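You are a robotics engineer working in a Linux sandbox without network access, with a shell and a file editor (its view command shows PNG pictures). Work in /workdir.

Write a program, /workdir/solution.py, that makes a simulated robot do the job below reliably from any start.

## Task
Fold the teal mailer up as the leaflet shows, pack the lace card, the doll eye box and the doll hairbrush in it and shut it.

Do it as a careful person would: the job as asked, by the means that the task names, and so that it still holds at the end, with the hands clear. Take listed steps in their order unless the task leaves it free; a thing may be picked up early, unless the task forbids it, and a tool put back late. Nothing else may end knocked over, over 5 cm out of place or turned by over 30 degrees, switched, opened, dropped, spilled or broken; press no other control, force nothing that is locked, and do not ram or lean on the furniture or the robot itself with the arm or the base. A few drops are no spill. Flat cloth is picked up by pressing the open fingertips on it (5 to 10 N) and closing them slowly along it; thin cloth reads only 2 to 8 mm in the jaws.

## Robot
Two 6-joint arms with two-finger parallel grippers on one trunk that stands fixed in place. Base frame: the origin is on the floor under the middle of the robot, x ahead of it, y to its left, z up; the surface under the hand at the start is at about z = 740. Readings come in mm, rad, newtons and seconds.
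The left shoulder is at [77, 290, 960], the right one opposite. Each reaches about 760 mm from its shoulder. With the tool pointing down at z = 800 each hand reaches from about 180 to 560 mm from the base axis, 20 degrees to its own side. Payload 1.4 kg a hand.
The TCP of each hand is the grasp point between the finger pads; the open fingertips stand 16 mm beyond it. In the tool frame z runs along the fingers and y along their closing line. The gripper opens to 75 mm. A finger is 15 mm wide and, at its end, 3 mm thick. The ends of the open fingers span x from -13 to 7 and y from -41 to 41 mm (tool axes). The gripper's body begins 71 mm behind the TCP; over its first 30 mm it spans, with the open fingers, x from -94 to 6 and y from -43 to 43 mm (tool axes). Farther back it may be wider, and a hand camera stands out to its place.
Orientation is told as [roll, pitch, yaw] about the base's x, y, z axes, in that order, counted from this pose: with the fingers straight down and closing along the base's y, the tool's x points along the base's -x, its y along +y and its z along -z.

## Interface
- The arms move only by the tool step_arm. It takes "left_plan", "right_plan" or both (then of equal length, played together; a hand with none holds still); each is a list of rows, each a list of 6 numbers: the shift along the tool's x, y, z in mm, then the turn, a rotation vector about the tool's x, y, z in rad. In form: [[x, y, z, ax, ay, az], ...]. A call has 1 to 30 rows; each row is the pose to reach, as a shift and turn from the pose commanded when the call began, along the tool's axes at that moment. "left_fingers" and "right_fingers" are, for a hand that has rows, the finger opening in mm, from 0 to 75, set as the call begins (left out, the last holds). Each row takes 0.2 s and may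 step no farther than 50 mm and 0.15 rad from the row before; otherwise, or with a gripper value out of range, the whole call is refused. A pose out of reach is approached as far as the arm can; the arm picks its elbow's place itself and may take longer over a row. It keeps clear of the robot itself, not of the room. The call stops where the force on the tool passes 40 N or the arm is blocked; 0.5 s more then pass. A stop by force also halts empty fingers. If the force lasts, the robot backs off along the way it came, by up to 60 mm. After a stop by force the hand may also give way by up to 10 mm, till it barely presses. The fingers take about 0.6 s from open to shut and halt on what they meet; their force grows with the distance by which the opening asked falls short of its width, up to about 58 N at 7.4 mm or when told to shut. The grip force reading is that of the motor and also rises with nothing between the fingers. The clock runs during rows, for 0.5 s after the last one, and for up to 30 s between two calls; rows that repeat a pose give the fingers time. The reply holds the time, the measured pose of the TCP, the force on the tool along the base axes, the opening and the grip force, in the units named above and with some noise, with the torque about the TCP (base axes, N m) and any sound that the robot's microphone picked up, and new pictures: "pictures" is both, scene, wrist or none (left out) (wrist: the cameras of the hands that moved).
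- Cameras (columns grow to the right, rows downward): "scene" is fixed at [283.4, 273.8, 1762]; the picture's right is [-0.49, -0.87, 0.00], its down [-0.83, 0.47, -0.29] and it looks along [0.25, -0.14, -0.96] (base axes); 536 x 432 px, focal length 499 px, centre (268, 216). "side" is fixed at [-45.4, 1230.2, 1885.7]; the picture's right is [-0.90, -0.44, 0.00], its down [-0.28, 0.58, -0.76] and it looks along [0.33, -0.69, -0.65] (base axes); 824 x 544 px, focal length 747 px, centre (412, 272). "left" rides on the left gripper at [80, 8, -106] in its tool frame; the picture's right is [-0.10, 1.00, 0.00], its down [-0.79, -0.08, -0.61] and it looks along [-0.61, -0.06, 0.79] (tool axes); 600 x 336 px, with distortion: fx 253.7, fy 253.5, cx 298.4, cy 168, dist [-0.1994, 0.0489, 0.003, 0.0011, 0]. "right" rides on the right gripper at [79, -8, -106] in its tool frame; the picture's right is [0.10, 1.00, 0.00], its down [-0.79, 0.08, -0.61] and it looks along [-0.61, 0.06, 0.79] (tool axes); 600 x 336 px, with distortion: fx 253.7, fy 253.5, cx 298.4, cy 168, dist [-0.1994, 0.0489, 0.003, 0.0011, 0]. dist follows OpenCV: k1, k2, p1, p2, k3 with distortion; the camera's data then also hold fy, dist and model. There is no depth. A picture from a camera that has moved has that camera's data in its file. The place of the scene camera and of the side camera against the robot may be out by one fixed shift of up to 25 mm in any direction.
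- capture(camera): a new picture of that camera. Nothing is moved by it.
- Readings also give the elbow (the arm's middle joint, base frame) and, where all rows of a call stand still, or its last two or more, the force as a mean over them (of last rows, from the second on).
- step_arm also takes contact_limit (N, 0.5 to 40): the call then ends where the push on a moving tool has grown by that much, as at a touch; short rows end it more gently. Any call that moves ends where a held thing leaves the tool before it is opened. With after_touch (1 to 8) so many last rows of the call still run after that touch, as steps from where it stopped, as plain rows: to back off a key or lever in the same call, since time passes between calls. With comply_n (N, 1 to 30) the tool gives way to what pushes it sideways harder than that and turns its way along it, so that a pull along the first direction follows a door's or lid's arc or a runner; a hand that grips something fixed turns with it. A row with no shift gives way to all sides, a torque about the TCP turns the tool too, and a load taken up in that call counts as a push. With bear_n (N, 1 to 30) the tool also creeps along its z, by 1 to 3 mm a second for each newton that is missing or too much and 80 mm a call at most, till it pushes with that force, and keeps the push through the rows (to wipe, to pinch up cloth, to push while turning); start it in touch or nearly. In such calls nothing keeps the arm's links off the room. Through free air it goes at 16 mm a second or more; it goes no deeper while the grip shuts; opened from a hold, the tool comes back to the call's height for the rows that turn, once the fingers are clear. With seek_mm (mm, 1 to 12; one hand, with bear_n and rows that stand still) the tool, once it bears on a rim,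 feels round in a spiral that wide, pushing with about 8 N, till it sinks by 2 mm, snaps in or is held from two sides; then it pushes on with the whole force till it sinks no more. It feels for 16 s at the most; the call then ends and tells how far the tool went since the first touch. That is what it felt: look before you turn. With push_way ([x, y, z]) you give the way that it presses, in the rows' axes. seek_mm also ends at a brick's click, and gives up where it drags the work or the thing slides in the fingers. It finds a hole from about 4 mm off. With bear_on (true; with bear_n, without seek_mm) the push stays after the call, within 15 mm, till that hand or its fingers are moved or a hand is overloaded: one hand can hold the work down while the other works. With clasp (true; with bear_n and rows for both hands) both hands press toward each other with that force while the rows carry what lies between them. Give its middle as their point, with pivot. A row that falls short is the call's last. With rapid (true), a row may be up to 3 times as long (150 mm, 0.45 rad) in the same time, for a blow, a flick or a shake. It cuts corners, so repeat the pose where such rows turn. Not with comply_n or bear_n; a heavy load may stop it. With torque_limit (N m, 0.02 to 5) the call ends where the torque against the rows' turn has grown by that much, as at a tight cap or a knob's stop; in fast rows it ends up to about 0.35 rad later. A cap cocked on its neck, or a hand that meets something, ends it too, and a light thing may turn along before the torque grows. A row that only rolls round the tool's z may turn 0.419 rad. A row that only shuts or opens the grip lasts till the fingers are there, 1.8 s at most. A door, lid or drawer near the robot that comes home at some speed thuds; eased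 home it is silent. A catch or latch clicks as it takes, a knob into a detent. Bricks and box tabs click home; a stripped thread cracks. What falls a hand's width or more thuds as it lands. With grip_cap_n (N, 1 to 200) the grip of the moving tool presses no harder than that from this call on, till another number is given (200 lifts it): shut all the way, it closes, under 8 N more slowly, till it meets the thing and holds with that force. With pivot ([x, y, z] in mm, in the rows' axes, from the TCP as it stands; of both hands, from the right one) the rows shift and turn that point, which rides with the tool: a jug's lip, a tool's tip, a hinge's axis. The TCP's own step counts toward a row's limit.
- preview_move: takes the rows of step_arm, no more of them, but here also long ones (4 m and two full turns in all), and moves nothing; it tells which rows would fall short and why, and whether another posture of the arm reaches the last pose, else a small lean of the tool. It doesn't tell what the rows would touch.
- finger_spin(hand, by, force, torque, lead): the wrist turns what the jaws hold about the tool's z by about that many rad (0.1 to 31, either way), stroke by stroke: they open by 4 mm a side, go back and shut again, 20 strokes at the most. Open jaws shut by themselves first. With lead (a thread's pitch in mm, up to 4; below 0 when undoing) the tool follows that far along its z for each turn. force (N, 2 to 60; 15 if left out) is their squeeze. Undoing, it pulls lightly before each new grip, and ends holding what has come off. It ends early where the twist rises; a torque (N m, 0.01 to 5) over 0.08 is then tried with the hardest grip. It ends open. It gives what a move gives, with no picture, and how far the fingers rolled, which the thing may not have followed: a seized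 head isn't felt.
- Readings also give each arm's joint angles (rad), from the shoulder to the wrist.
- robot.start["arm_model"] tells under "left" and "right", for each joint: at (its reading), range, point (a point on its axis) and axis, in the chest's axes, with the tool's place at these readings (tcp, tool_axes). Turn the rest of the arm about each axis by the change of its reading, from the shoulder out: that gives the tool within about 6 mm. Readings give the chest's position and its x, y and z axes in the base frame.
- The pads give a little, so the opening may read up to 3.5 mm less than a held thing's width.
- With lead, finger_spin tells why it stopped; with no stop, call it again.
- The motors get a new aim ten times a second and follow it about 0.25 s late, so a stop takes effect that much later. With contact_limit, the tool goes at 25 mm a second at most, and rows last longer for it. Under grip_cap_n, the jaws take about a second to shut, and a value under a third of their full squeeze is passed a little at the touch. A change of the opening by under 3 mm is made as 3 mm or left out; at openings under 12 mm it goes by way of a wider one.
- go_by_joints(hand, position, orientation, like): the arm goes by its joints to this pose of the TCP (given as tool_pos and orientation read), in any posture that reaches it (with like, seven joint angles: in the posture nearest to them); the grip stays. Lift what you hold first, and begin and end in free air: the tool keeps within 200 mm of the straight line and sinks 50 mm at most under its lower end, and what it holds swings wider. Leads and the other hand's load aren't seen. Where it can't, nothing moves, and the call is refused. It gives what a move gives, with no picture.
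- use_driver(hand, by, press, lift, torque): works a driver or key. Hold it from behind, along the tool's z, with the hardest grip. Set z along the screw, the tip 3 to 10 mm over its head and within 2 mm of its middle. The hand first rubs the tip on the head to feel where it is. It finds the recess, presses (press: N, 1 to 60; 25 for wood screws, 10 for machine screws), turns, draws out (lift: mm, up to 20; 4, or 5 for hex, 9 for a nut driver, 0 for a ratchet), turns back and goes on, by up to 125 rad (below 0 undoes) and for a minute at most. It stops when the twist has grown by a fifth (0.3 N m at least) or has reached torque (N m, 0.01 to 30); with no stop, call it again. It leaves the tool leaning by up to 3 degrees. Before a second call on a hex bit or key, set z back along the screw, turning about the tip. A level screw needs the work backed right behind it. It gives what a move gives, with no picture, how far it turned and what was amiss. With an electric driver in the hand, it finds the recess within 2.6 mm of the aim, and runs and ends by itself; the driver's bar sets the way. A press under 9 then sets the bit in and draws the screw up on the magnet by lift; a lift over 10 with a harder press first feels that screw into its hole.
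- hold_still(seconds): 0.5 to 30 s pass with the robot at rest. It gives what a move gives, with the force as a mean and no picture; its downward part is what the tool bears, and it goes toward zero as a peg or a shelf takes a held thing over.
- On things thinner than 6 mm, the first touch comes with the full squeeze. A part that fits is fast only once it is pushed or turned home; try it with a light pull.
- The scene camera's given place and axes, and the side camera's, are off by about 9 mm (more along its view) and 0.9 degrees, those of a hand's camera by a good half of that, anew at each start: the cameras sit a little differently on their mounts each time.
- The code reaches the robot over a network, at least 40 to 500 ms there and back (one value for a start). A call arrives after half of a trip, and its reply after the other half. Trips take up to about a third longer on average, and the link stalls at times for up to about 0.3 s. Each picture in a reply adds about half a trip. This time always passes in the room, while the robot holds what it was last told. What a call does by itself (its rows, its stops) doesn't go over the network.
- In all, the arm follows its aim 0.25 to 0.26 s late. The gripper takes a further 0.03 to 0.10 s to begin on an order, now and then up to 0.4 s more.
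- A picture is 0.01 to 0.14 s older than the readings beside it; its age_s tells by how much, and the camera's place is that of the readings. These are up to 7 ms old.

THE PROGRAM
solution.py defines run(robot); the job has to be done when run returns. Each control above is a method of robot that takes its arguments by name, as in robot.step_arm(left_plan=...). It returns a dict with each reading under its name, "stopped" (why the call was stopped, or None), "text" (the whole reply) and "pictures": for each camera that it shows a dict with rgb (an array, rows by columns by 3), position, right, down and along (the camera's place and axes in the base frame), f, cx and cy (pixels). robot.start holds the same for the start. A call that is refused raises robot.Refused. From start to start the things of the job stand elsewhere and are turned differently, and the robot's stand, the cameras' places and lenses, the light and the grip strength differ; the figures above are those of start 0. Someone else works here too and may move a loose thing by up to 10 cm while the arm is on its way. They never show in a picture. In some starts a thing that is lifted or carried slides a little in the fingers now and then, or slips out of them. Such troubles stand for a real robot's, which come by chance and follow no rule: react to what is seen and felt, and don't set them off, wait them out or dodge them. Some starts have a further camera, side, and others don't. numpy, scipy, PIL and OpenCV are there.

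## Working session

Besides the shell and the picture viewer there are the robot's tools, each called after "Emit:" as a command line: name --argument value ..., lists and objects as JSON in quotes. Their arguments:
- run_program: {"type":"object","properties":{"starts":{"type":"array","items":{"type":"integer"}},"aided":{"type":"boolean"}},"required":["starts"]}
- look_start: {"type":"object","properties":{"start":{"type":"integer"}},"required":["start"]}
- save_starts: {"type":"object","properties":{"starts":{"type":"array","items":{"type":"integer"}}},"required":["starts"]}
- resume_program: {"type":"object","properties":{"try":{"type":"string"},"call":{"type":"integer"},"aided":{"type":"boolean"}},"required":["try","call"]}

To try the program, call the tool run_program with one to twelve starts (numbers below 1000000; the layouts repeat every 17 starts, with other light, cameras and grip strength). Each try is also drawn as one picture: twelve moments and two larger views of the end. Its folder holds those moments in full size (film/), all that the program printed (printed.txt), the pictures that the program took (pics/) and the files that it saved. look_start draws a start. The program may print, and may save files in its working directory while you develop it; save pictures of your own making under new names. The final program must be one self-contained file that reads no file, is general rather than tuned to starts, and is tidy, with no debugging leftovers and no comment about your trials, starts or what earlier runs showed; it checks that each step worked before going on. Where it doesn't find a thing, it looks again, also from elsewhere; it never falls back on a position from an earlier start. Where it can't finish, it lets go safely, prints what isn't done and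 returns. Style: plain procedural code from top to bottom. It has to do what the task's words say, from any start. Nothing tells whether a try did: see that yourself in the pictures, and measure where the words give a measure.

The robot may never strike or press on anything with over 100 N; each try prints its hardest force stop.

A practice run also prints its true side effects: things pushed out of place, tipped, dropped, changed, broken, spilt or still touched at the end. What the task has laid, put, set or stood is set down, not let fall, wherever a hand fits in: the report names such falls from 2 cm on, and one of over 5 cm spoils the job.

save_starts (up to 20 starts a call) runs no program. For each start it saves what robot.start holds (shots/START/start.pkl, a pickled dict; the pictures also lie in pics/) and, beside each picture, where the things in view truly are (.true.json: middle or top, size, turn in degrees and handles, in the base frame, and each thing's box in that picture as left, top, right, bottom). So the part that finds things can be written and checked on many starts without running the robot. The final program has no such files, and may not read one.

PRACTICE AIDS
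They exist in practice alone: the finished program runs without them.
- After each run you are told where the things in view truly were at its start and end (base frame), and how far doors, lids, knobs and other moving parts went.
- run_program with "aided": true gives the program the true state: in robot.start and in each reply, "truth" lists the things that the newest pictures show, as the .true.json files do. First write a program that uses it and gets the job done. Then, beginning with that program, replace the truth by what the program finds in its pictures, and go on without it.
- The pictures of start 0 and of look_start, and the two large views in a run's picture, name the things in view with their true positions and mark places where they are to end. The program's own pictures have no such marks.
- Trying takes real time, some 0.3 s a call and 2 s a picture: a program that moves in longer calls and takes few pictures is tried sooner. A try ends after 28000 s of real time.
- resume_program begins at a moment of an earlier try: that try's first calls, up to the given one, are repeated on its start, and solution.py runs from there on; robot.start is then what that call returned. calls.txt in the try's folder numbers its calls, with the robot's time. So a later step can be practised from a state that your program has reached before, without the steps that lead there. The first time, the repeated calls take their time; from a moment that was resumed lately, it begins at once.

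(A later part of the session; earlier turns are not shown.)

Emit:
run_program --starts '[9,10,11,12,13,14]' --aided true

```text
start 9: the program ran to its end; ended at 1776 s after 1012 calls; force stops 0; side effects: none; picture: runs/091_start9/film.png
truly, at the start (base frame, mm): teal mailer middle [433.0, 156.0, 741.0], turned -84.0 degrees; lace card middle [368.0, -194.0, 748.0], turned -175.0 degrees; teal mailer inside top [437.0, 157.0, 743.0], turned -84.0 degrees; doll eye box middle [521.0, -173.0, 748.0], turned -14.0 degrees; doll hairbrush middle [681.0, -121.0, 748.0], turned -73.0 degrees; pinned hair strip middle [385.0, -308.0, 756.0], turned 180.0 degrees; pinned hair strip middle [441.0, -308.0, 756.0], turned -180.0 degrees; teal mailer front wall middle [336.0, 146.0, 741.0], turned to 0.0 degrees (shut 90.0, open 0.0); teal mailer right front ear middle [350.0, 24.0, 741.0], turned to -0.0 degrees (shut 90.0, open 0.0); pinned hair strip middle [497.0, -308.0, 756.0], turned -180.0 degrees; teal mailer right inner wall middle [456.0, -56.0, 741.0], turned to 0.0 degrees (shut 90.0, open 0.0); teal mailer left front ear middle [324.0, 268.0, 741.0], turned to -0.0 degrees (shut 90.0, open 0.0); teal mailer right wall top middle [452.0, -17.0, 741.0], turned to 0.0 degrees (shut 90.0, open 0.0); teal mailer right outer wall middle [448.0, 22.0, 741.0], turned to -0.0 degrees (shut 90.0, open 0.0); pinned hair strip middle [553.0, -308.0, 756.0], turned -180.0 degrees; teal mailer left outer wall middle [419.0, 291.0, 741.0], turned to 0.0 degrees (shut 90.0, open 0.0)
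truly, at the end (base frame, mm): teal mailer right wall top middle [394.0, -13.0, 815.0], turned to 82.6 degrees (shut 90.0, open 0.0); teal mailer left wall top middle [419.0, 175.0, 815.0], turned to 85.2 degrees (shut 90.0, open 0.0); teal mailer right lid wing middle [397.0, -5.0, 785.0], turned to 91.5 degrees (shut 90.0, open 0.0); teal mailer right outer wall middle [393.0, -17.0, 778.0], turned to 89.7 degrees (shut 90.0, open 0.0); teal mailer right inner wall middle [394.0, -10.0, 779.0], turned to 96.8 degrees (shut 90.0, open 0.0); teal mailer left lid wing middle [419.0, 165.0, 785.0], turned to 94.0 degrees (shut 90.0, open 0.0); teal mailer left outer wall middle [420.0, 179.0, 778.0], turned to 89.6 degrees (shut 90.0, open 0.0); teal mailer left inner wall middle [419.0, 172.0, 779.0], turned to 94.2 degrees (shut 90.0, open 0.0); teal mailer lid middle [407.0, 81.0, 812.0], turned to 91.5 degrees (shut 90.0, open 0.0); teal mailer front wall middle [345.0, 89.0, 778.0], turned to 89.5 degrees (shut 90.0, open 0.0); teal mailer back wall middle [467.0, 73.0, 778.0], turned to 90.7 degrees (shut 90.0, open 0.0); pinned hair strip middle [385.0, -308.0, 756.0], turned 180.0 degrees; pinned hair strip middle [441.0, -308.0, 756.0], turned -180.0 degrees; pinned hair strip middle [497.0, -308.0, 756.0], turned -180.0 degrees; pinned hair strip middle [553.0, -308.0, 756.0], turned -180.0 degrees; pinned hair strip middle [609.0, -308.0, 756.0], turned -180.0 degrees
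truly, parts that move: teal mailer front wall turns from 90 (shut) to 0 (open) degrees: 0 at the start, 0 to 143.4 on the way, 89.5 at the end; teal mailer right front ear turns from 90 (shut) to 0 (open) degrees: -0 at the start, -18.3 to 167 on the way, 89.6 at the end; teal mailer right inner wall turns from 90 (shut) to 0 (open) degrees: 0 at the start, 0 to 138 on the way, 96.8 at the end; teal mailer left front ear turns from 90 (shut) to 0 (open) degrees: -0 at the start, -13.1 to 167.4 on the way, 89.6 at the end; teal mailer right wall top turns from 90 (shut) to 0 (open) degrees: 0 at the start, -2 to 87.7 on the way, 82.6 at the end; teal mailer right outer wall turns from 90 (shut) to 0 (open) degrees: -0 at the start, -0.1 to 90.4 on the way, 89.7 at the end; teal mailer left outer wall turns from 90 (shut) to 0 (open) degrees: 0 at the start, -0.1 to 91.5 on the way, 89.6 at the end; teal mailer left inner wall turns from 90 (shut) to 0 (open) degrees: 0 at the start, 0 to 136.4 on the way, 94.2 at the end
real 941 cpu 83 sim 1774.3

start 10: the program ran to its end; ended at 726 s after 366 calls; force stops 0; side effects: none; picture: runs/091_start10/film.png
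truly, at the start (base frame, mm): teal mailer middle [412.0, 214.0, 741.0], turned -69.0 degrees; lace card middle [327.0, -19.0, 748.0], turned -27.0 degrees; teal mailer inside top [416.0, 215.0, 743.0], turned -69.0 degrees; doll eye box middle [539.0, -99.0, 748.0], turned 94.0 degrees; doll hairbrush middle [607.0, -44.0, 748.0], turned -100.0 degrees; teal mailer front wall middle [321.0, 180.0, 741.0], turned to 0.0 degrees (shut 90.0, open 0.0); teal mailer left front ear middle [279.0, 295.0, 741.0], turned to -0.0 degrees (shut 90.0, open 0.0); pinned hair strip middle [335.0, -496.0, 756.0], turned 0.0 degrees; teal mailer left outer wall middle [365.0, 340.0, 741.0], turned to 0.0 degrees (shut 90.0, open 0.0); pinned hair strip middle [391.0, -496.0, 756.0], turned 0.0 degrees; teal mailer left wall top middle [351.0, 378.0, 741.0], turned to 0.0 degrees (shut 90.0, open 0.0); teal mailer right front ear middle [365.0, 65.0, 741.0], turned to -0.0 degrees (shut 90.0, open 0.0); pinned hair strip middle [447.0, -496.0, 756.0], turned 0.0 degrees; teal mailer back wall middle [504.0, 248.0, 741.0], turned to -0.0 degrees (shut 90.0, open 0.0); teal mailer left inner wall middle [337.0, 415.0, 741.0], turned to 0.0 degrees (shut 90.0, open 0.0); teal mailer left back ear middle [460.0, 363.0, 741.0], turned to 0.0 degrees (shut 90.0, open 0.0)
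truly, at the end (base frame, mm): teal mailer middle [375.0, 110.0, 742.0], turned -89.0 degrees; lace card middle [556.0, -345.0, 748.0], turned 140.0 degrees; teal mailer inside top [379.0, 110.0, 743.0], turned -89.0 degrees; doll eye box middle [539.0, -99.0, 748.0], turned 94.0 degrees; doll hairbrush middle [628.0, -69.0, 748.0], turned -141.0 degrees; teal mailer left inner wall middle [373.0, 321.0, 756.0], turned to 23.4 degrees (shut 90.0, open 0.0); teal mailer right inner wall middle [377.0, -102.0, 753.0], turned to 18.5 degrees (shut 90.0, open 0.0); teal mailer right front ear middle [281.0, -13.0, 752.0], turned to 0.0 degrees (shut 90.0, open 0.0); teal mailer left front ear middle [279.0, 232.0, 752.0], turned to 0.0 degrees (shut 90.0, open 0.0); teal mailer right wall top middle [377.0, -65.0, 742.0], turned to 0.1 degrees (shut 90.0, open 0.0); teal mailer right outer wall middle [376.0, -25.0, 742.0], turned to -0.0 degrees (shut 90.0, open 0.0); teal mailer left wall top middle [373.0, 285.0, 742.0], turned to 0.1 degrees (shut 90.0, open 0.0); teal mailer left outer wall middle [374.0, 245.0, 742.0], turned to 0.0 degrees (shut 90.0, open 0.0); pinned hair strip middle [335.0, -208.0, 756.0], turned -180.0 degrees; pinned hair strip middle [391.0, -208.0, 756.0], turned -180.0 degrees; teal mailer right back ear middle [473.0, -12.0, 742.0], turned to 0.0 degrees (shut 90.0, open 0.0)
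truly, parts that move: teal mailer front wall turns from 90 (shut) to 0 (open) degrees: 0 at the start, 0 to 41.6 on the way, 17.1 at the end; teal mailer left front ear turns from 90 (shut) to 0 (open) degrees: -0 at the start, -0 to -0 on the way, 0 at the end; teal mailer left outer wall turns from 90 (shut) to 0 (open) degrees: 0 at the start, -0.1 to 0.1 on the way, 0 at the end; teal mailer left wall top turns from 90 (shut) to 0 (open) degrees: 0 at the start, -0.7 to 3 on the way, 0.1 at the end; teal mailer right front ear turns from 90 (shut) to 0 (open) degrees: -0 at the start, -0 to -0 on the way, 0 at the end; teal mailer back wall turns from 90 (shut) to 0 (open) degrees: -0 at the start, -0.1 to -0 on the way, -0 at the end; teal mailer left inner wall turns from 90 (shut) to 0 (open) degrees: 0 at the start, 0 to 51.3 on the way, 23.4 at the end; teal mailer left back ear turns from 90 (shut) to 0 (open) degrees: 0 at the start, 0 to 0.1 on the way, 0.1 at the end
real 338 cpu 49 sim 726.2

start 11: the program ran to its end; ended at 494 s after 277 calls; force stops 0; side effects: none; picture: runs/091_start11/film.png
truly, at the start (base frame, mm): teal mailer middle [431.0, 143.0, 741.0], turned -113.0 degrees; lace card middle [478.0, -139.0, 748.0], turned -8.0 degrees; teal mailer inside top [434.0, 141.0, 743.0], turned -113.0 degrees; doll eye box middle [678.0, -121.0, 748.0], turned 117.0 degrees; doll hairbrush middle [604.0, -234.0, 748.0], turned -163.0 degrees; teal mailer right front ear middle [293.0, 69.0, 741.0], turned to -0.0 degrees (shut 90.0, open 0.0); teal mailer front wall middle [341.0, 182.0, 741.0], turned to 0.0 degrees (shut 90.0, open 0.0); pinned hair strip middle [385.0, -308.0, 756.0], turned 180.0 degrees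; teal mailer right outer wall middle [377.0, 19.0, 741.0], turned to -0.0 degrees (shut 90.0, open 0.0); teal mailer right inner wall middle [346.0, -54.0, 741.0], turned to 0.0 degrees (shut 90.0, open 0.0); pinned hair strip middle [441.0, -308.0, 756.0], turned -180.0 degrees; teal mailer right wall top middle [361.0, -18.0, 741.0], turned to 0.0 degrees (shut 90.0, open 0.0); pinned hair strip middle [497.0, -308.0, 756.0], turned -180.0 degrees; teal mailer left front ear middle [390.0, 294.0, 741.0], turned to -0.0 degrees (shut 90.0, open 0.0); teal mailer right back ear middle [471.0, -8.0, 741.0], turned to 0.0 degrees (shut 90.0, open 0.0); teal mailer back wall middle [521.0, 104.0, 741.0], turned to -0.0 degrees (shut 90.0, open 0.0)
truly, at the end (base frame, mm): teal mailer middle [386.0, 105.0, 741.0], turned -92.0 degrees; lace card middle [533.0, -157.0, 748.0], turned 17.0 degrees; teal mailer inside top [390.0, 105.0, 743.0], turned -92.0 degrees; doll eye box middle [678.0, -121.0, 748.0], turned 117.0 degrees; doll hairbrush middle [604.0, -234.0, 748.0], turned -163.0 degrees; teal mailer right inner wall middle [378.0, -108.0, 751.0], turned to 15.9 degrees (shut 90.0, open 0.0); teal mailer right front ear middle [286.0, -14.0, 752.0], turned to 0.0 degrees (shut 90.0, open 0.0); teal mailer right wall top middle [379.0, -70.0, 742.0], turned to -1.3 degrees (shut 90.0, open 0.0); teal mailer right outer wall middle [381.0, -30.0, 742.0], turned to 0.1 degrees (shut 90.0, open 0.0); teal mailer right back ear middle [478.0, -21.0, 742.0], turned to 0.0 degrees (shut 90.0, open 0.0); teal mailer front wall middle [290.0, 108.0, 752.0], turned to 17.6 degrees (shut 90.0, open 0.0); teal mailer back wall middle [484.0, 101.0, 741.0], turned to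 0.0 degrees (shut 90.0, open 0.0); teal mailer left inner wall middle [393.0, 316.0, 755.0], turned to 22.3 degrees (shut 90.0, open 0.0); teal mailer left front ear middle [295.0, 231.0, 752.0], turned to 0.1 degrees (shut 90.0, open 0.0); teal mailer right lid wing middle [576.0, -16.0, 742.0], turned to 0.1 degrees (shut 90.0, open 0.0); pinned hair strip middle [385.0, -308.0, 756.0], turned 180.0 degrees
truly, parts that move: teal mailer right front ear turns from 90 (shut) to 0 (open) degrees: -0 at the start, -0 to -0 on the way, 0 at the end; teal mailer front wall turns from 90 (shut) to 0 (open) degrees: 0 at the start, -0.1 to 41.9 on the way, 17.6 at the end; teal mailer right outer wall turns from 90 (shut) to 0 (open) degrees: -0 at the start, -0.1 to 0.3 on the way, 0.1 at the end; teal mailer right inner wall turns from 90 (shut) to 0 (open) degrees: 0 at the start, 0 to 43.2 on the way, 15.9 at the end; teal mailer right wall top turns from 90 (shut) to 0 (open) degrees: 0 at the start, -1.6 to 4.1 on the way, -1.3 at the end; teal mailer left front ear turns from 90 (shut) to 0 (open) degrees: -0 at the start, -0 to 0.1 on the way, 0.1 at the end; teal mailer right back ear turns from 90 (shut) to 0 (open) degrees: 0 at the start, 0 to 0 on the way, 0 at the end; teal mailer back wall turns from 90 (shut) to 0 (open) degrees: -0 at the start, -0.1 to -0 on the way, 0 at the end
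real 221 cpu 30 sim 494.4

start 12: the program ran to its end; ended at 1601 s after 957 calls; force stops 0; side effects: none; picture: runs/091_start12/film.png
truly, at the start (base frame, mm): teal mailer middle [407.0, 8.0, 741.0], turned -77.0 degrees; lace card middle [377.0, -324.0, 748.0], turned 111.0 degrees; teal mailer inside top [411.0, 9.0, 743.0], turned -77.0 degrees; doll eye box middle [564.0, -299.0, 748.0], turned 157.0 degrees; doll hairbrush middle [640.0, -166.0, 748.0], turned -87.0 degrees; teal mailer left front ear middle [285.0, 106.0, 741.0], turned to -0.0 degrees (shut 90.0, open 0.0); teal mailer front wall middle [312.0, -14.0, 741.0], turned to 0.0 degrees (shut 90.0, open 0.0); teal mailer left outer wall middle [376.0, 140.0, 741.0], turned to 0.0 degrees (shut 90.0, open 0.0); teal mailer left wall top middle [367.0, 179.0, 741.0], turned to 0.0 degrees (shut 90.0, open 0.0); teal mailer right front ear middle [340.0, -133.0, 741.0], turned to -0.0 degrees (shut 90.0, open 0.0); teal mailer left inner wall middle [358.0, 217.0, 741.0], turned to 0.0 degrees (shut 90.0, open 0.0); teal mailer left back ear middle [473.0, 149.0, 741.0], turned to 0.0 degrees (shut 90.0, open 0.0); teal mailer back wall middle [502.0, 30.0, 741.0], turned to -0.0 degrees (shut 90.0, open 0.0); pinned hair strip middle [385.0, -408.0, 756.0], turned -180.0 degrees; teal mailer right outer wall middle [437.0, -123.0, 741.0], turned to -0.0 degrees (shut 90.0, open 0.0); pinned hair strip middle [441.0, -408.0, 756.0], turned -180.0 degrees
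truly, at the end (base frame, mm): teal mailer middle [403.0, 82.0, 741.0], turned -99.0 degrees; teal mailer right wall top middle [388.0, -12.0, 815.0], turned to 76.8 degrees (shut 90.0, open 0.0); teal mailer left wall top middle [418.0, 176.0, 815.0], turned to 86.8 degrees (shut 90.0, open 0.0); teal mailer right lid wing middle [391.0, -4.0, 785.0], turned to 90.6 degrees (shut 90.0, open 0.0); teal mailer right outer wall middle [388.0, -15.0, 778.0], turned to 89.8 degrees (shut 90.0, open 0.0); teal mailer right inner wall middle [389.0, -8.0, 780.0], turned to 102.5 degrees (shut 90.0, open 0.0); teal mailer left lid wing middle [418.0, 166.0, 785.0], turned to 94.4 degrees (shut 90.0, open 0.0); teal mailer left outer wall middle [419.0, 179.0, 778.0], turned to 89.6 degrees (shut 90.0, open 0.0); teal mailer left inner wall middle [418.0, 172.0, 779.0], turned to 92.7 degrees (shut 90.0, open 0.0); teal mailer lid middle [404.0, 82.0, 812.0], turned to 91.2 degrees (shut 90.0, open 0.0); teal mailer front wall middle [342.0, 92.0, 778.0], turned to 89.3 degrees (shut 90.0, open 0.0); teal mailer back wall middle [463.0, 72.0, 778.0], turned to 91.0 degrees (shut 90.0, open 0.0); pinned hair strip middle [385.0, -408.0, 756.0], turned -180.0 degrees; pinned hair strip middle [441.0, -408.0, 756.0], turned -180.0 degrees; pinned hair strip middle [497.0, -407.0, 756.0], turned -180.0 degrees; pinned hair strip middle [553.0, -407.0, 756.0], turned -180.0 degrees
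truly, parts that move: teal mailer left front ear turns from 90 (shut) to 0 (open) degrees: -0 at the start, -15 to 169.7 on the way, 89.5 at the end; teal mailer front wall turns from 90 (shut) to 0 (open) degrees: 0 at the start, -0.1 to 144 on the way, 89.3 at the end; teal mailer left outer wall turns from 90 (shut) to 0 (open) degrees: 0 at the start, -0.1 to 91.9 on the way, 89.6 at the end; teal mailer left wall top turns from 90 (shut) to 0 (open) degrees: 0 at the start, -0.8 to 90.9 on the way, 86.8 at the end; teal mailer right front ear turns from 90 (shut) to 0 (open) degrees: -0 at the start, -19.7 to 165.9 on the way, 89.6 at the end; teal mailer left inner wall turns from 90 (shut) to 0 (open) degrees: 0 at the start, 0 to 137.1 on the way, 92.7 at the end; teal mailer left back ear turns from 90 (shut) to 0 (open) degrees: 0 at the start, -19.9 to 164.3 on the way, 89.6 at the end; teal mailer back wall turns from 90 (shut) to 0 (open) degrees: -0 at the start, -0.1 to 146 on the way, 91 at the end
real 842 cpu 70 sim 1600.0

start 13: the program ran to its end; ended at 90 s after 59 calls; force stops 0; side effects: none; picture: runs/091_start13/film.png
truly, at the start (base frame, mm): teal mailer middle [378.0, 228.0, 741.0], turned -120.0 degrees; lace card middle [400.0, -86.0, 748.0], turned -155.0 degrees; teal mailer inside top [381.0, 226.0, 743.0], turned -120.0 degrees; doll eye box middle [277.0, -79.0, 748.0], turned 139.0 degrees; doll hairbrush middle [546.0, -107.0, 748.0], turned -177.0 degrees; pinned hair strip middle [341.0, -496.0, 756.0], turned 0.0 degrees; pinned hair strip middle [397.0, -496.0, 756.0], turned 0.0 degrees; pinned hair strip middle [285.0, -496.0, 756.0], turned 0.0 degrees; pinned hair strip middle [453.0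, -496.0, 756.0], turned 0.0 degrees; pinned hair strip middle [509.0, -496.0, 756.0], turned 0.0 degrees; teal mailer right outer wall middle [311.0, 111.0, 741.0], turned to -0.0 degrees (shut 90.0, open 0.0); teal mailer right front ear middle [233.0, 170.0, 741.0], turned to -0.0 degrees (shut 90.0, open 0.0); pinned hair strip middle [565.0, -496.0, 756.0], turned 0.0 degrees; teal mailer right wall top middle [291.0, 76.0, 741.0], turned to 0.0 degrees (shut 90.0, open 0.0); cracked eye middle [350.0, -690.0, 757.0], turned -90.0 degrees; teal mailer front wall middle [293.0, 277.0, 741.0], turned to 0.0 degrees (shut 90.0, open 0.0)
truly, at the end (base frame, mm): teal mailer middle [378.0, 228.0, 741.0], turned -120.0 degrees; lace card middle [400.0, -86.0, 748.0], turned -155.0 degrees; teal mailer inside top [381.0, 226.0, 743.0], turned -120.0 degrees; doll eye box middle [277.0, -79.0, 748.0], turned 139.0 degrees; doll hairbrush middle [546.0, -107.0, 748.0], turned -177.0 degrees; pinned hair strip middle [341.0, -208.0, 756.0], turned -180.0 degrees; teal mailer right inner wall middle [271.0, 42.0, 741.0], turned to 0.0 degrees (shut 90.0, open 0.0); teal mailer right back ear middle [401.0, 74.0, 741.0], turned to 0.0 degrees (shut 90.0, open 0.0); pinned hair strip middle [285.0, -208.0, 756.0], turned -180.0 degrees; teal mailer right wall top middle [291.0, 76.0, 741.0], turned to 0.0 degrees (shut 90.0, open 0.0); teal mailer right lid wing middle [490.0, 32.0, 741.0], turned to 0.0 degrees (shut 90.0, open 0.0); teal mailer right outer wall middle [311.0, 111.0, 741.0], turned to -0.0 degrees (shut 90.0, open 0.0); teal mailer left front ear middle [355.0, 382.0, 741.0], turned to -0.0 degrees (shut 90.0, open 0.0); pinned hair strip middle [509.0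, -207.0, 756.0], turned -180.0 degrees; teal mailer front wall middle [293.0, 277.0, 741.0], turned to 0.0 degrees (shut 90.0, open 0.0); teal mailer left outer wall middle [445.0, 345.0, 741.0], turned to 0.0 degrees (shut 90.0, open 0.0)
truly, parts that move: teal mailer right outer wall turns from 90 (shut) to 0 (open) degrees: -0 at the start, -0 to -0 on the way, -0 at the end; teal mailer right front ear turns from 90 (shut) to 0 (open) degrees: -0 at the start, -0 to -0 on the way, -0 at the end; teal mailer right wall top turns from 90 (shut) to 0 (open) degrees: 0 at the start, 0 to 0 on the way, 0 at the end; teal mailer front wall turns from 90 (shut) to 0 (open) degrees: 0 at the start, 0 to 0 on the way, 0 at the end; teal mailer left front ear turns from 90 (shut) to 0 (open) degrees: -0 at the start, -0 to -0 on the way, -0 at the end; teal mailer left outer wall turns from 90 (shut) to 0 (open) degrees: 0 at the start, 0 to 0 on the way, 0 at the end; teal mailer left wall top turns from 90 (shut) to 0 (open) degrees: 0 at the start, 0 to 0 on the way, 0 at the end; teal mailer left inner wall turns from 90 (shut) to 0 (open) degrees: 0 at the start, 0 to 0 on the way, 0 at the end
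real 35 cpu 4 sim 90.3

start 14: the program ran to its end; ended at 1728 s after 1046 calls; force stops 0; side effects: none; picture: runs/091_start14/film.png
truly, at the start (base frame, mm): teal mailer middle [334.0, 241.0, 741.0], turned -64.0 degrees; lace card middle [502.0, -90.0, 748.0], turned -128.0 degrees; teal mailer inside top [338.0, 243.0, 743.0], turned -64.0 degrees; doll eye box middle [297.0, -42.0, 748.0], turned 153.0 degrees; doll hairbrush middle [609.0, 21.0, 748.0], turned -164.0 degrees; pinned hair strip middle [285.0, -496.0, 756.0], turned 0.0 degrees; pinned hair strip middle [341.0, -496.0, 756.0], turned 0.0 degrees; teal mailer front wall middle [247.0, 198.0, 741.0], turned to 0.0 degrees (shut 90.0, open 0.0); pinned hair strip middle [397.0, -496.0, 756.0], turned 0.0 degrees; teal mailer back wall middle [422.0, 285.0, 741.0], turned to -0.0 degrees (shut 90.0, open 0.0); teal mailer right outer wall middle [394.0, 120.0, 741.0], turned to -0.0 degrees (shut 90.0, open 0.0); teal mailer right front ear middle [302.0, 89.0, 741.0], turned to -0.0 degrees (shut 90.0, open 0.0); teal mailer left outer wall middle [275.0, 363.0, 741.0], turned to 0.0 degrees (shut 90.0, open 0.0); teal mailer left front ear middle [193.0, 309.0, 741.0], turned to -0.0 degrees (shut 90.0, open 0.0); pinned hair strip middle [453.0, -496.0, 756.0], turned 0.0 degrees; teal mailer right back ear middle [475.0, 174.0, 741.0], turned to 0.0 degrees (shut 90.0, open 0.0)
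truly, at the end (base frame, mm): teal mailer right wall top middle [388.0, -6.0, 815.0], turned to 81.1 degrees (shut 90.0, open 0.0); teal mailer left wall top middle [408.0, 183.0, 815.0], turned to 85.5 degrees (shut 90.0, open 0.0); teal mailer right lid wing middle [390.0, 3.0, 785.0], turned to 92.6 degrees (shut 90.0, open 0.0); teal mailer right outer wall middle [387.0, -9.0, 778.0], turned to 89.7 degrees (shut 90.0, open 0.0); teal mailer right inner wall middle [388.0, -2.0, 780.0], turned to 98.3 degrees (shut 90.0, open 0.0); teal mailer left lid wing middle [408.0, 173.0, 785.0], turned to 93.8 degrees (shut 90.0, open 0.0); teal mailer left outer wall middle [408.0, 187.0, 778.0], turned to 89.6 degrees (shut 90.0, open 0.0); teal mailer left inner wall middle [408.0, 180.0, 779.0], turned to 94.0 degrees (shut 90.0, open 0.0); teal mailer lid middle [398.0, 89.0, 812.0], turned to 91.4 degrees (shut 90.0, open 0.0); pinned hair strip middle [341.0, -208.0, 756.0], turned -180.0 degrees; pinned hair strip middle [397.0, -208.0, 756.0], turned -180.0 degrees; teal mailer front wall middle [336.0, 95.0, 778.0], turned to 89.5 degrees (shut 90.0, open 0.0); pinned hair strip middle [285.0, -208.0, 756.0], turned -180.0 degrees; pinned hair strip middle [453.0, -208.0, 756.0], turned -180.0 degrees; teal mailer back wall middle [458.0, 82.0, 778.0], turned to 90.8 degrees (shut 90.0, open 0.0); pinned hair strip middle [509.0, -207.0, 756.0], turned -180.0 degrees
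truly, parts that move: teal mailer front wall turns from 90 (shut) to 0 (open) degrees: 0 at the start, 0 to 143.9 on the way, 89.5 at the end; teal mailer back wall turns from 90 (shut) to 0 (open) degrees: -0 at the start, -0.1 to 145.2 on the way, 90.8 at the end; teal mailer right outer wall turns from 90 (shut) to 0 (open) degrees: -0 at the start, -0.1 to 90.4 on the way, 89.7 at the end; teal mailer right front ear turns from 90 (shut) to 0 (open) degrees: -0 at the start, -19.5 to 166.8 on the way, 89.6 at the end; teal mailer left outer wall turns from 90 (shut) to 0 (open) degrees: 0 at the start, -0.1 to 91.8 on the way, 89.6 at the end; teal mailer left front ear turns from 90 (shut) to 0 (open) degrees: -0 at the start, -14.8 to 164.2 on the way, 89.6 at the end; teal mailer right back ear turns from 90 (shut) to 0 (open) degrees: 0 at the start, -6 to 163 on the way, 89.6 at the end; teal mailer left inner wall turns from 90 (shut) to 0 (open) degrees: 0 at the start, 0 to 136.8 on the way, 94 at the end
real 944 cpu 111 sim 1727.8
```

```bash
cd /workdir && ls runs | tail -12 && for s in 10 11 13; do echo "=== $s"; tail -n 40 runs/091_start$s/out.txt; done
```

```text
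086_start5
086_start8
087_start1
088_start1
089_start1
090_start1
091_start10
091_start11
091_start12
091_start13
091_start14
091_start9
=== 10
  find card:s76(1 -0 -1) card:r40(186 -82 29) card:r56(213 -115 -63)  box:s72(-1 -1 0)  box:r84(0 0 -2)  box:r85(-0 -3 0) rush:s89(0 -0 1) rush:r76(-8 -43 175) rush:r94(0 -2 1)
ready 24 station 478 -205 ck 97
  pick[106] c0.0 p29 t0 w43 card:r70(-2 -2 1)
clear_way t231 (413 213 21) off 1 -1 -0 s98  ck 120
  find card:l65(-22 282 -45) card:r24(171 494 44) card:s35(-18 495 17)  box:l82(-1 0 3)  box:r24(215 241 -4)  box:s73(-1 -1 -2) rush:l92(0 -5 -1) rush:r16(130 180 -5) rush:s89(0 -0 1)
  pick[126] c1.5 p36 t165 w13 rush:r89(0 2 -1)
clear_way t280 (413 213 21) off 1 -1 -0 s98  ck 142
  find card:l57(36 -8 59) card:r24(172 487 48) card:s35(-19 496 17)  box:l83(3 -1 13)  box:r26(216 244 -2)  box:s72(-1 -1 -2) rush:l90(-0 -5 -3) rush:r16(113 220 70) rush:s90(-0 -0 -1)
slide_bla t328 (388 126 4) off -0 -1 1 s96  ck 160
slide_bla t364 (376 110 -0) off 0 -1 -0 s96  ck 178
fold t402 (376 109 -0) off 0 -1 -0 s97 Rinner=18/19 ck 199
fold t437 (376 109 -0) off 1 -1 -0 s97 front=16/17 ck 219
fold t477 (376 110 -0) off 0 -1 -0 s97 Linner=22/24 ck 240
fold t516 (375 108 -0) off -0 -1 -0 s96 Lwing=0/0 ck 261
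fold t556 (372 104 -0) off 0 -1 -0 s97 Lwing=0/0 ck 282
  pick[292] c0.0 p36 t180 w14 rush:r88(2 1 -1)
clear_way t607 (373 104 -0) off 1 -1 -0 s97  ck 309
  find card:l63(1 0 1) card:r24(172 510 48) card:s37(-46 493 15)  box:l87(-1 -0 0)  box:r21(221 265 88)  box:s74(-1 -1 -2) rush:l91(0 -3 -3) rush:r14(108 236 -117) rush:s91(0 0 0)
slide_bla t647 (381 115 0) off 1 -1 0 s97  ck 327
fold t683 (377 112 1) off 1 -1 -0 s96 Lwing=1/0 ck 345
fold t723 (375 109 1) off 0 -1 -0 s97 Lwing=0/0 ck 366
  at 366 ['do_job', 'do_job', 'fold'] Backing off: the mailer's left wing would not fold
Not finished: the mailer's left wing would not fold
real 338 cpu 49 sim 726.2
=== 11
  find card:s77(-4 4 0) card:r83(-3 3 -1) card:r65(-3 0 0)  box:s71(-6 4 -1)  box:r80(-4 4 1)  box:r83(-5 2 1) rush:s87(-4 5 0) rush:r90(-3 3 0) rush:r88(-4 2 0)
ready 24 station 523 -301 ck 97
  pick[105] c0.0 p29 t180 w44 card:r68(-2 3 0)
clear_way t193 (425 146 -23) off -6 3 0 s94  ck 119
  find card:l69(-3 -0 0) card:r22(237 323 -20) card:s74(-4 3 0)  box:l85(-4 1 -4)  box:r21(119 288 -30)  box:s70(-6 4 -1) rush:l88(-2 -6 4) rush:r15(169 400 -109) rush:s86(-4 5 0)
slide_bla t231 (382 109 -2) off -5 2 1 s95  ck 137
fold t264 (381 108 -2) off -5 2 1 s94 Rinner=15/16 ck 158
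fold t294 (382 108 -2) off -5 2 1 s95 front=18/18 ck 179
fold t327 (382 109 -2) off -5 3 1 s95 Linner=22/22 ck 200
fold t360 (381 108 -2) off -5 2 0 s94 Lwing=28/27 ck 220
  at 225 ['fold_back_wall', 'lift_back_wall', 'travel'] Backing off: the left hand cannot reach [560. 280. 778.]
fold t398 (381 108 -2) off -5 2 0 s97 back=0/-0 ck 235
  at 239 ['fold_back_wall', 'lift_back_wall', 'travel'] Backing off: the left hand cannot reach [561. 280. 778.]
fold t429 (380 108 -2) off -6 3 0 s97 back=-0/0 ck 249
  at 253 ['fold_back_wall', 'lift_back_wall', 'travel'] Backing off: the left hand cannot reach [559. 280. 778.]
fold t460 (380 108 -2) off -6 3 0 s98 back=-0/0 ck 263
  at 267 ['fold_back_wall', 'lift_back_wall', 'travel'] Backing off: the left hand cannot reach [559. 281. 778.]
fold t492 (380 108 -2) off -6 3 0 s97 back=-0/0 ck 277
  at 277 ['do_job', 'do_job', 'fold'] Backing off: the mailer's back would not fold
Not finished: the mailer's back would not fold
real 221 cpu 30 sim 494.4
=== 13
  at 57 ['get_ready', 'get_ready', 'learn_arm', 'travel'] Backing off: the right hand cannot reach [379.  32. 880.]
Not finished: the right hand cannot reach [379.  32. 880.]
real 35 cpu 4 sim 90.3
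```

```bash
cd /workdir && wc -l src/*.py dev/harness.py
```

```text
    92 src/a_math.py
   258 src/b_arm.py
   100 src/c_mailer.py
   237 src/d_vision.py
    78 src/d_vision2.py
   113 src/d_vision3.py
    79 src/e_start.py
   194 src/f_hand.py
   115 src/f_look.py
   154 src/g_fold.py
   106 src/h_walls.py
   208 src/i_sides.py
   230 src/j_things.py
   174 src/k_lid.py
    42 src/l_run.py
   118 dev/harness.py
  2298 total
```

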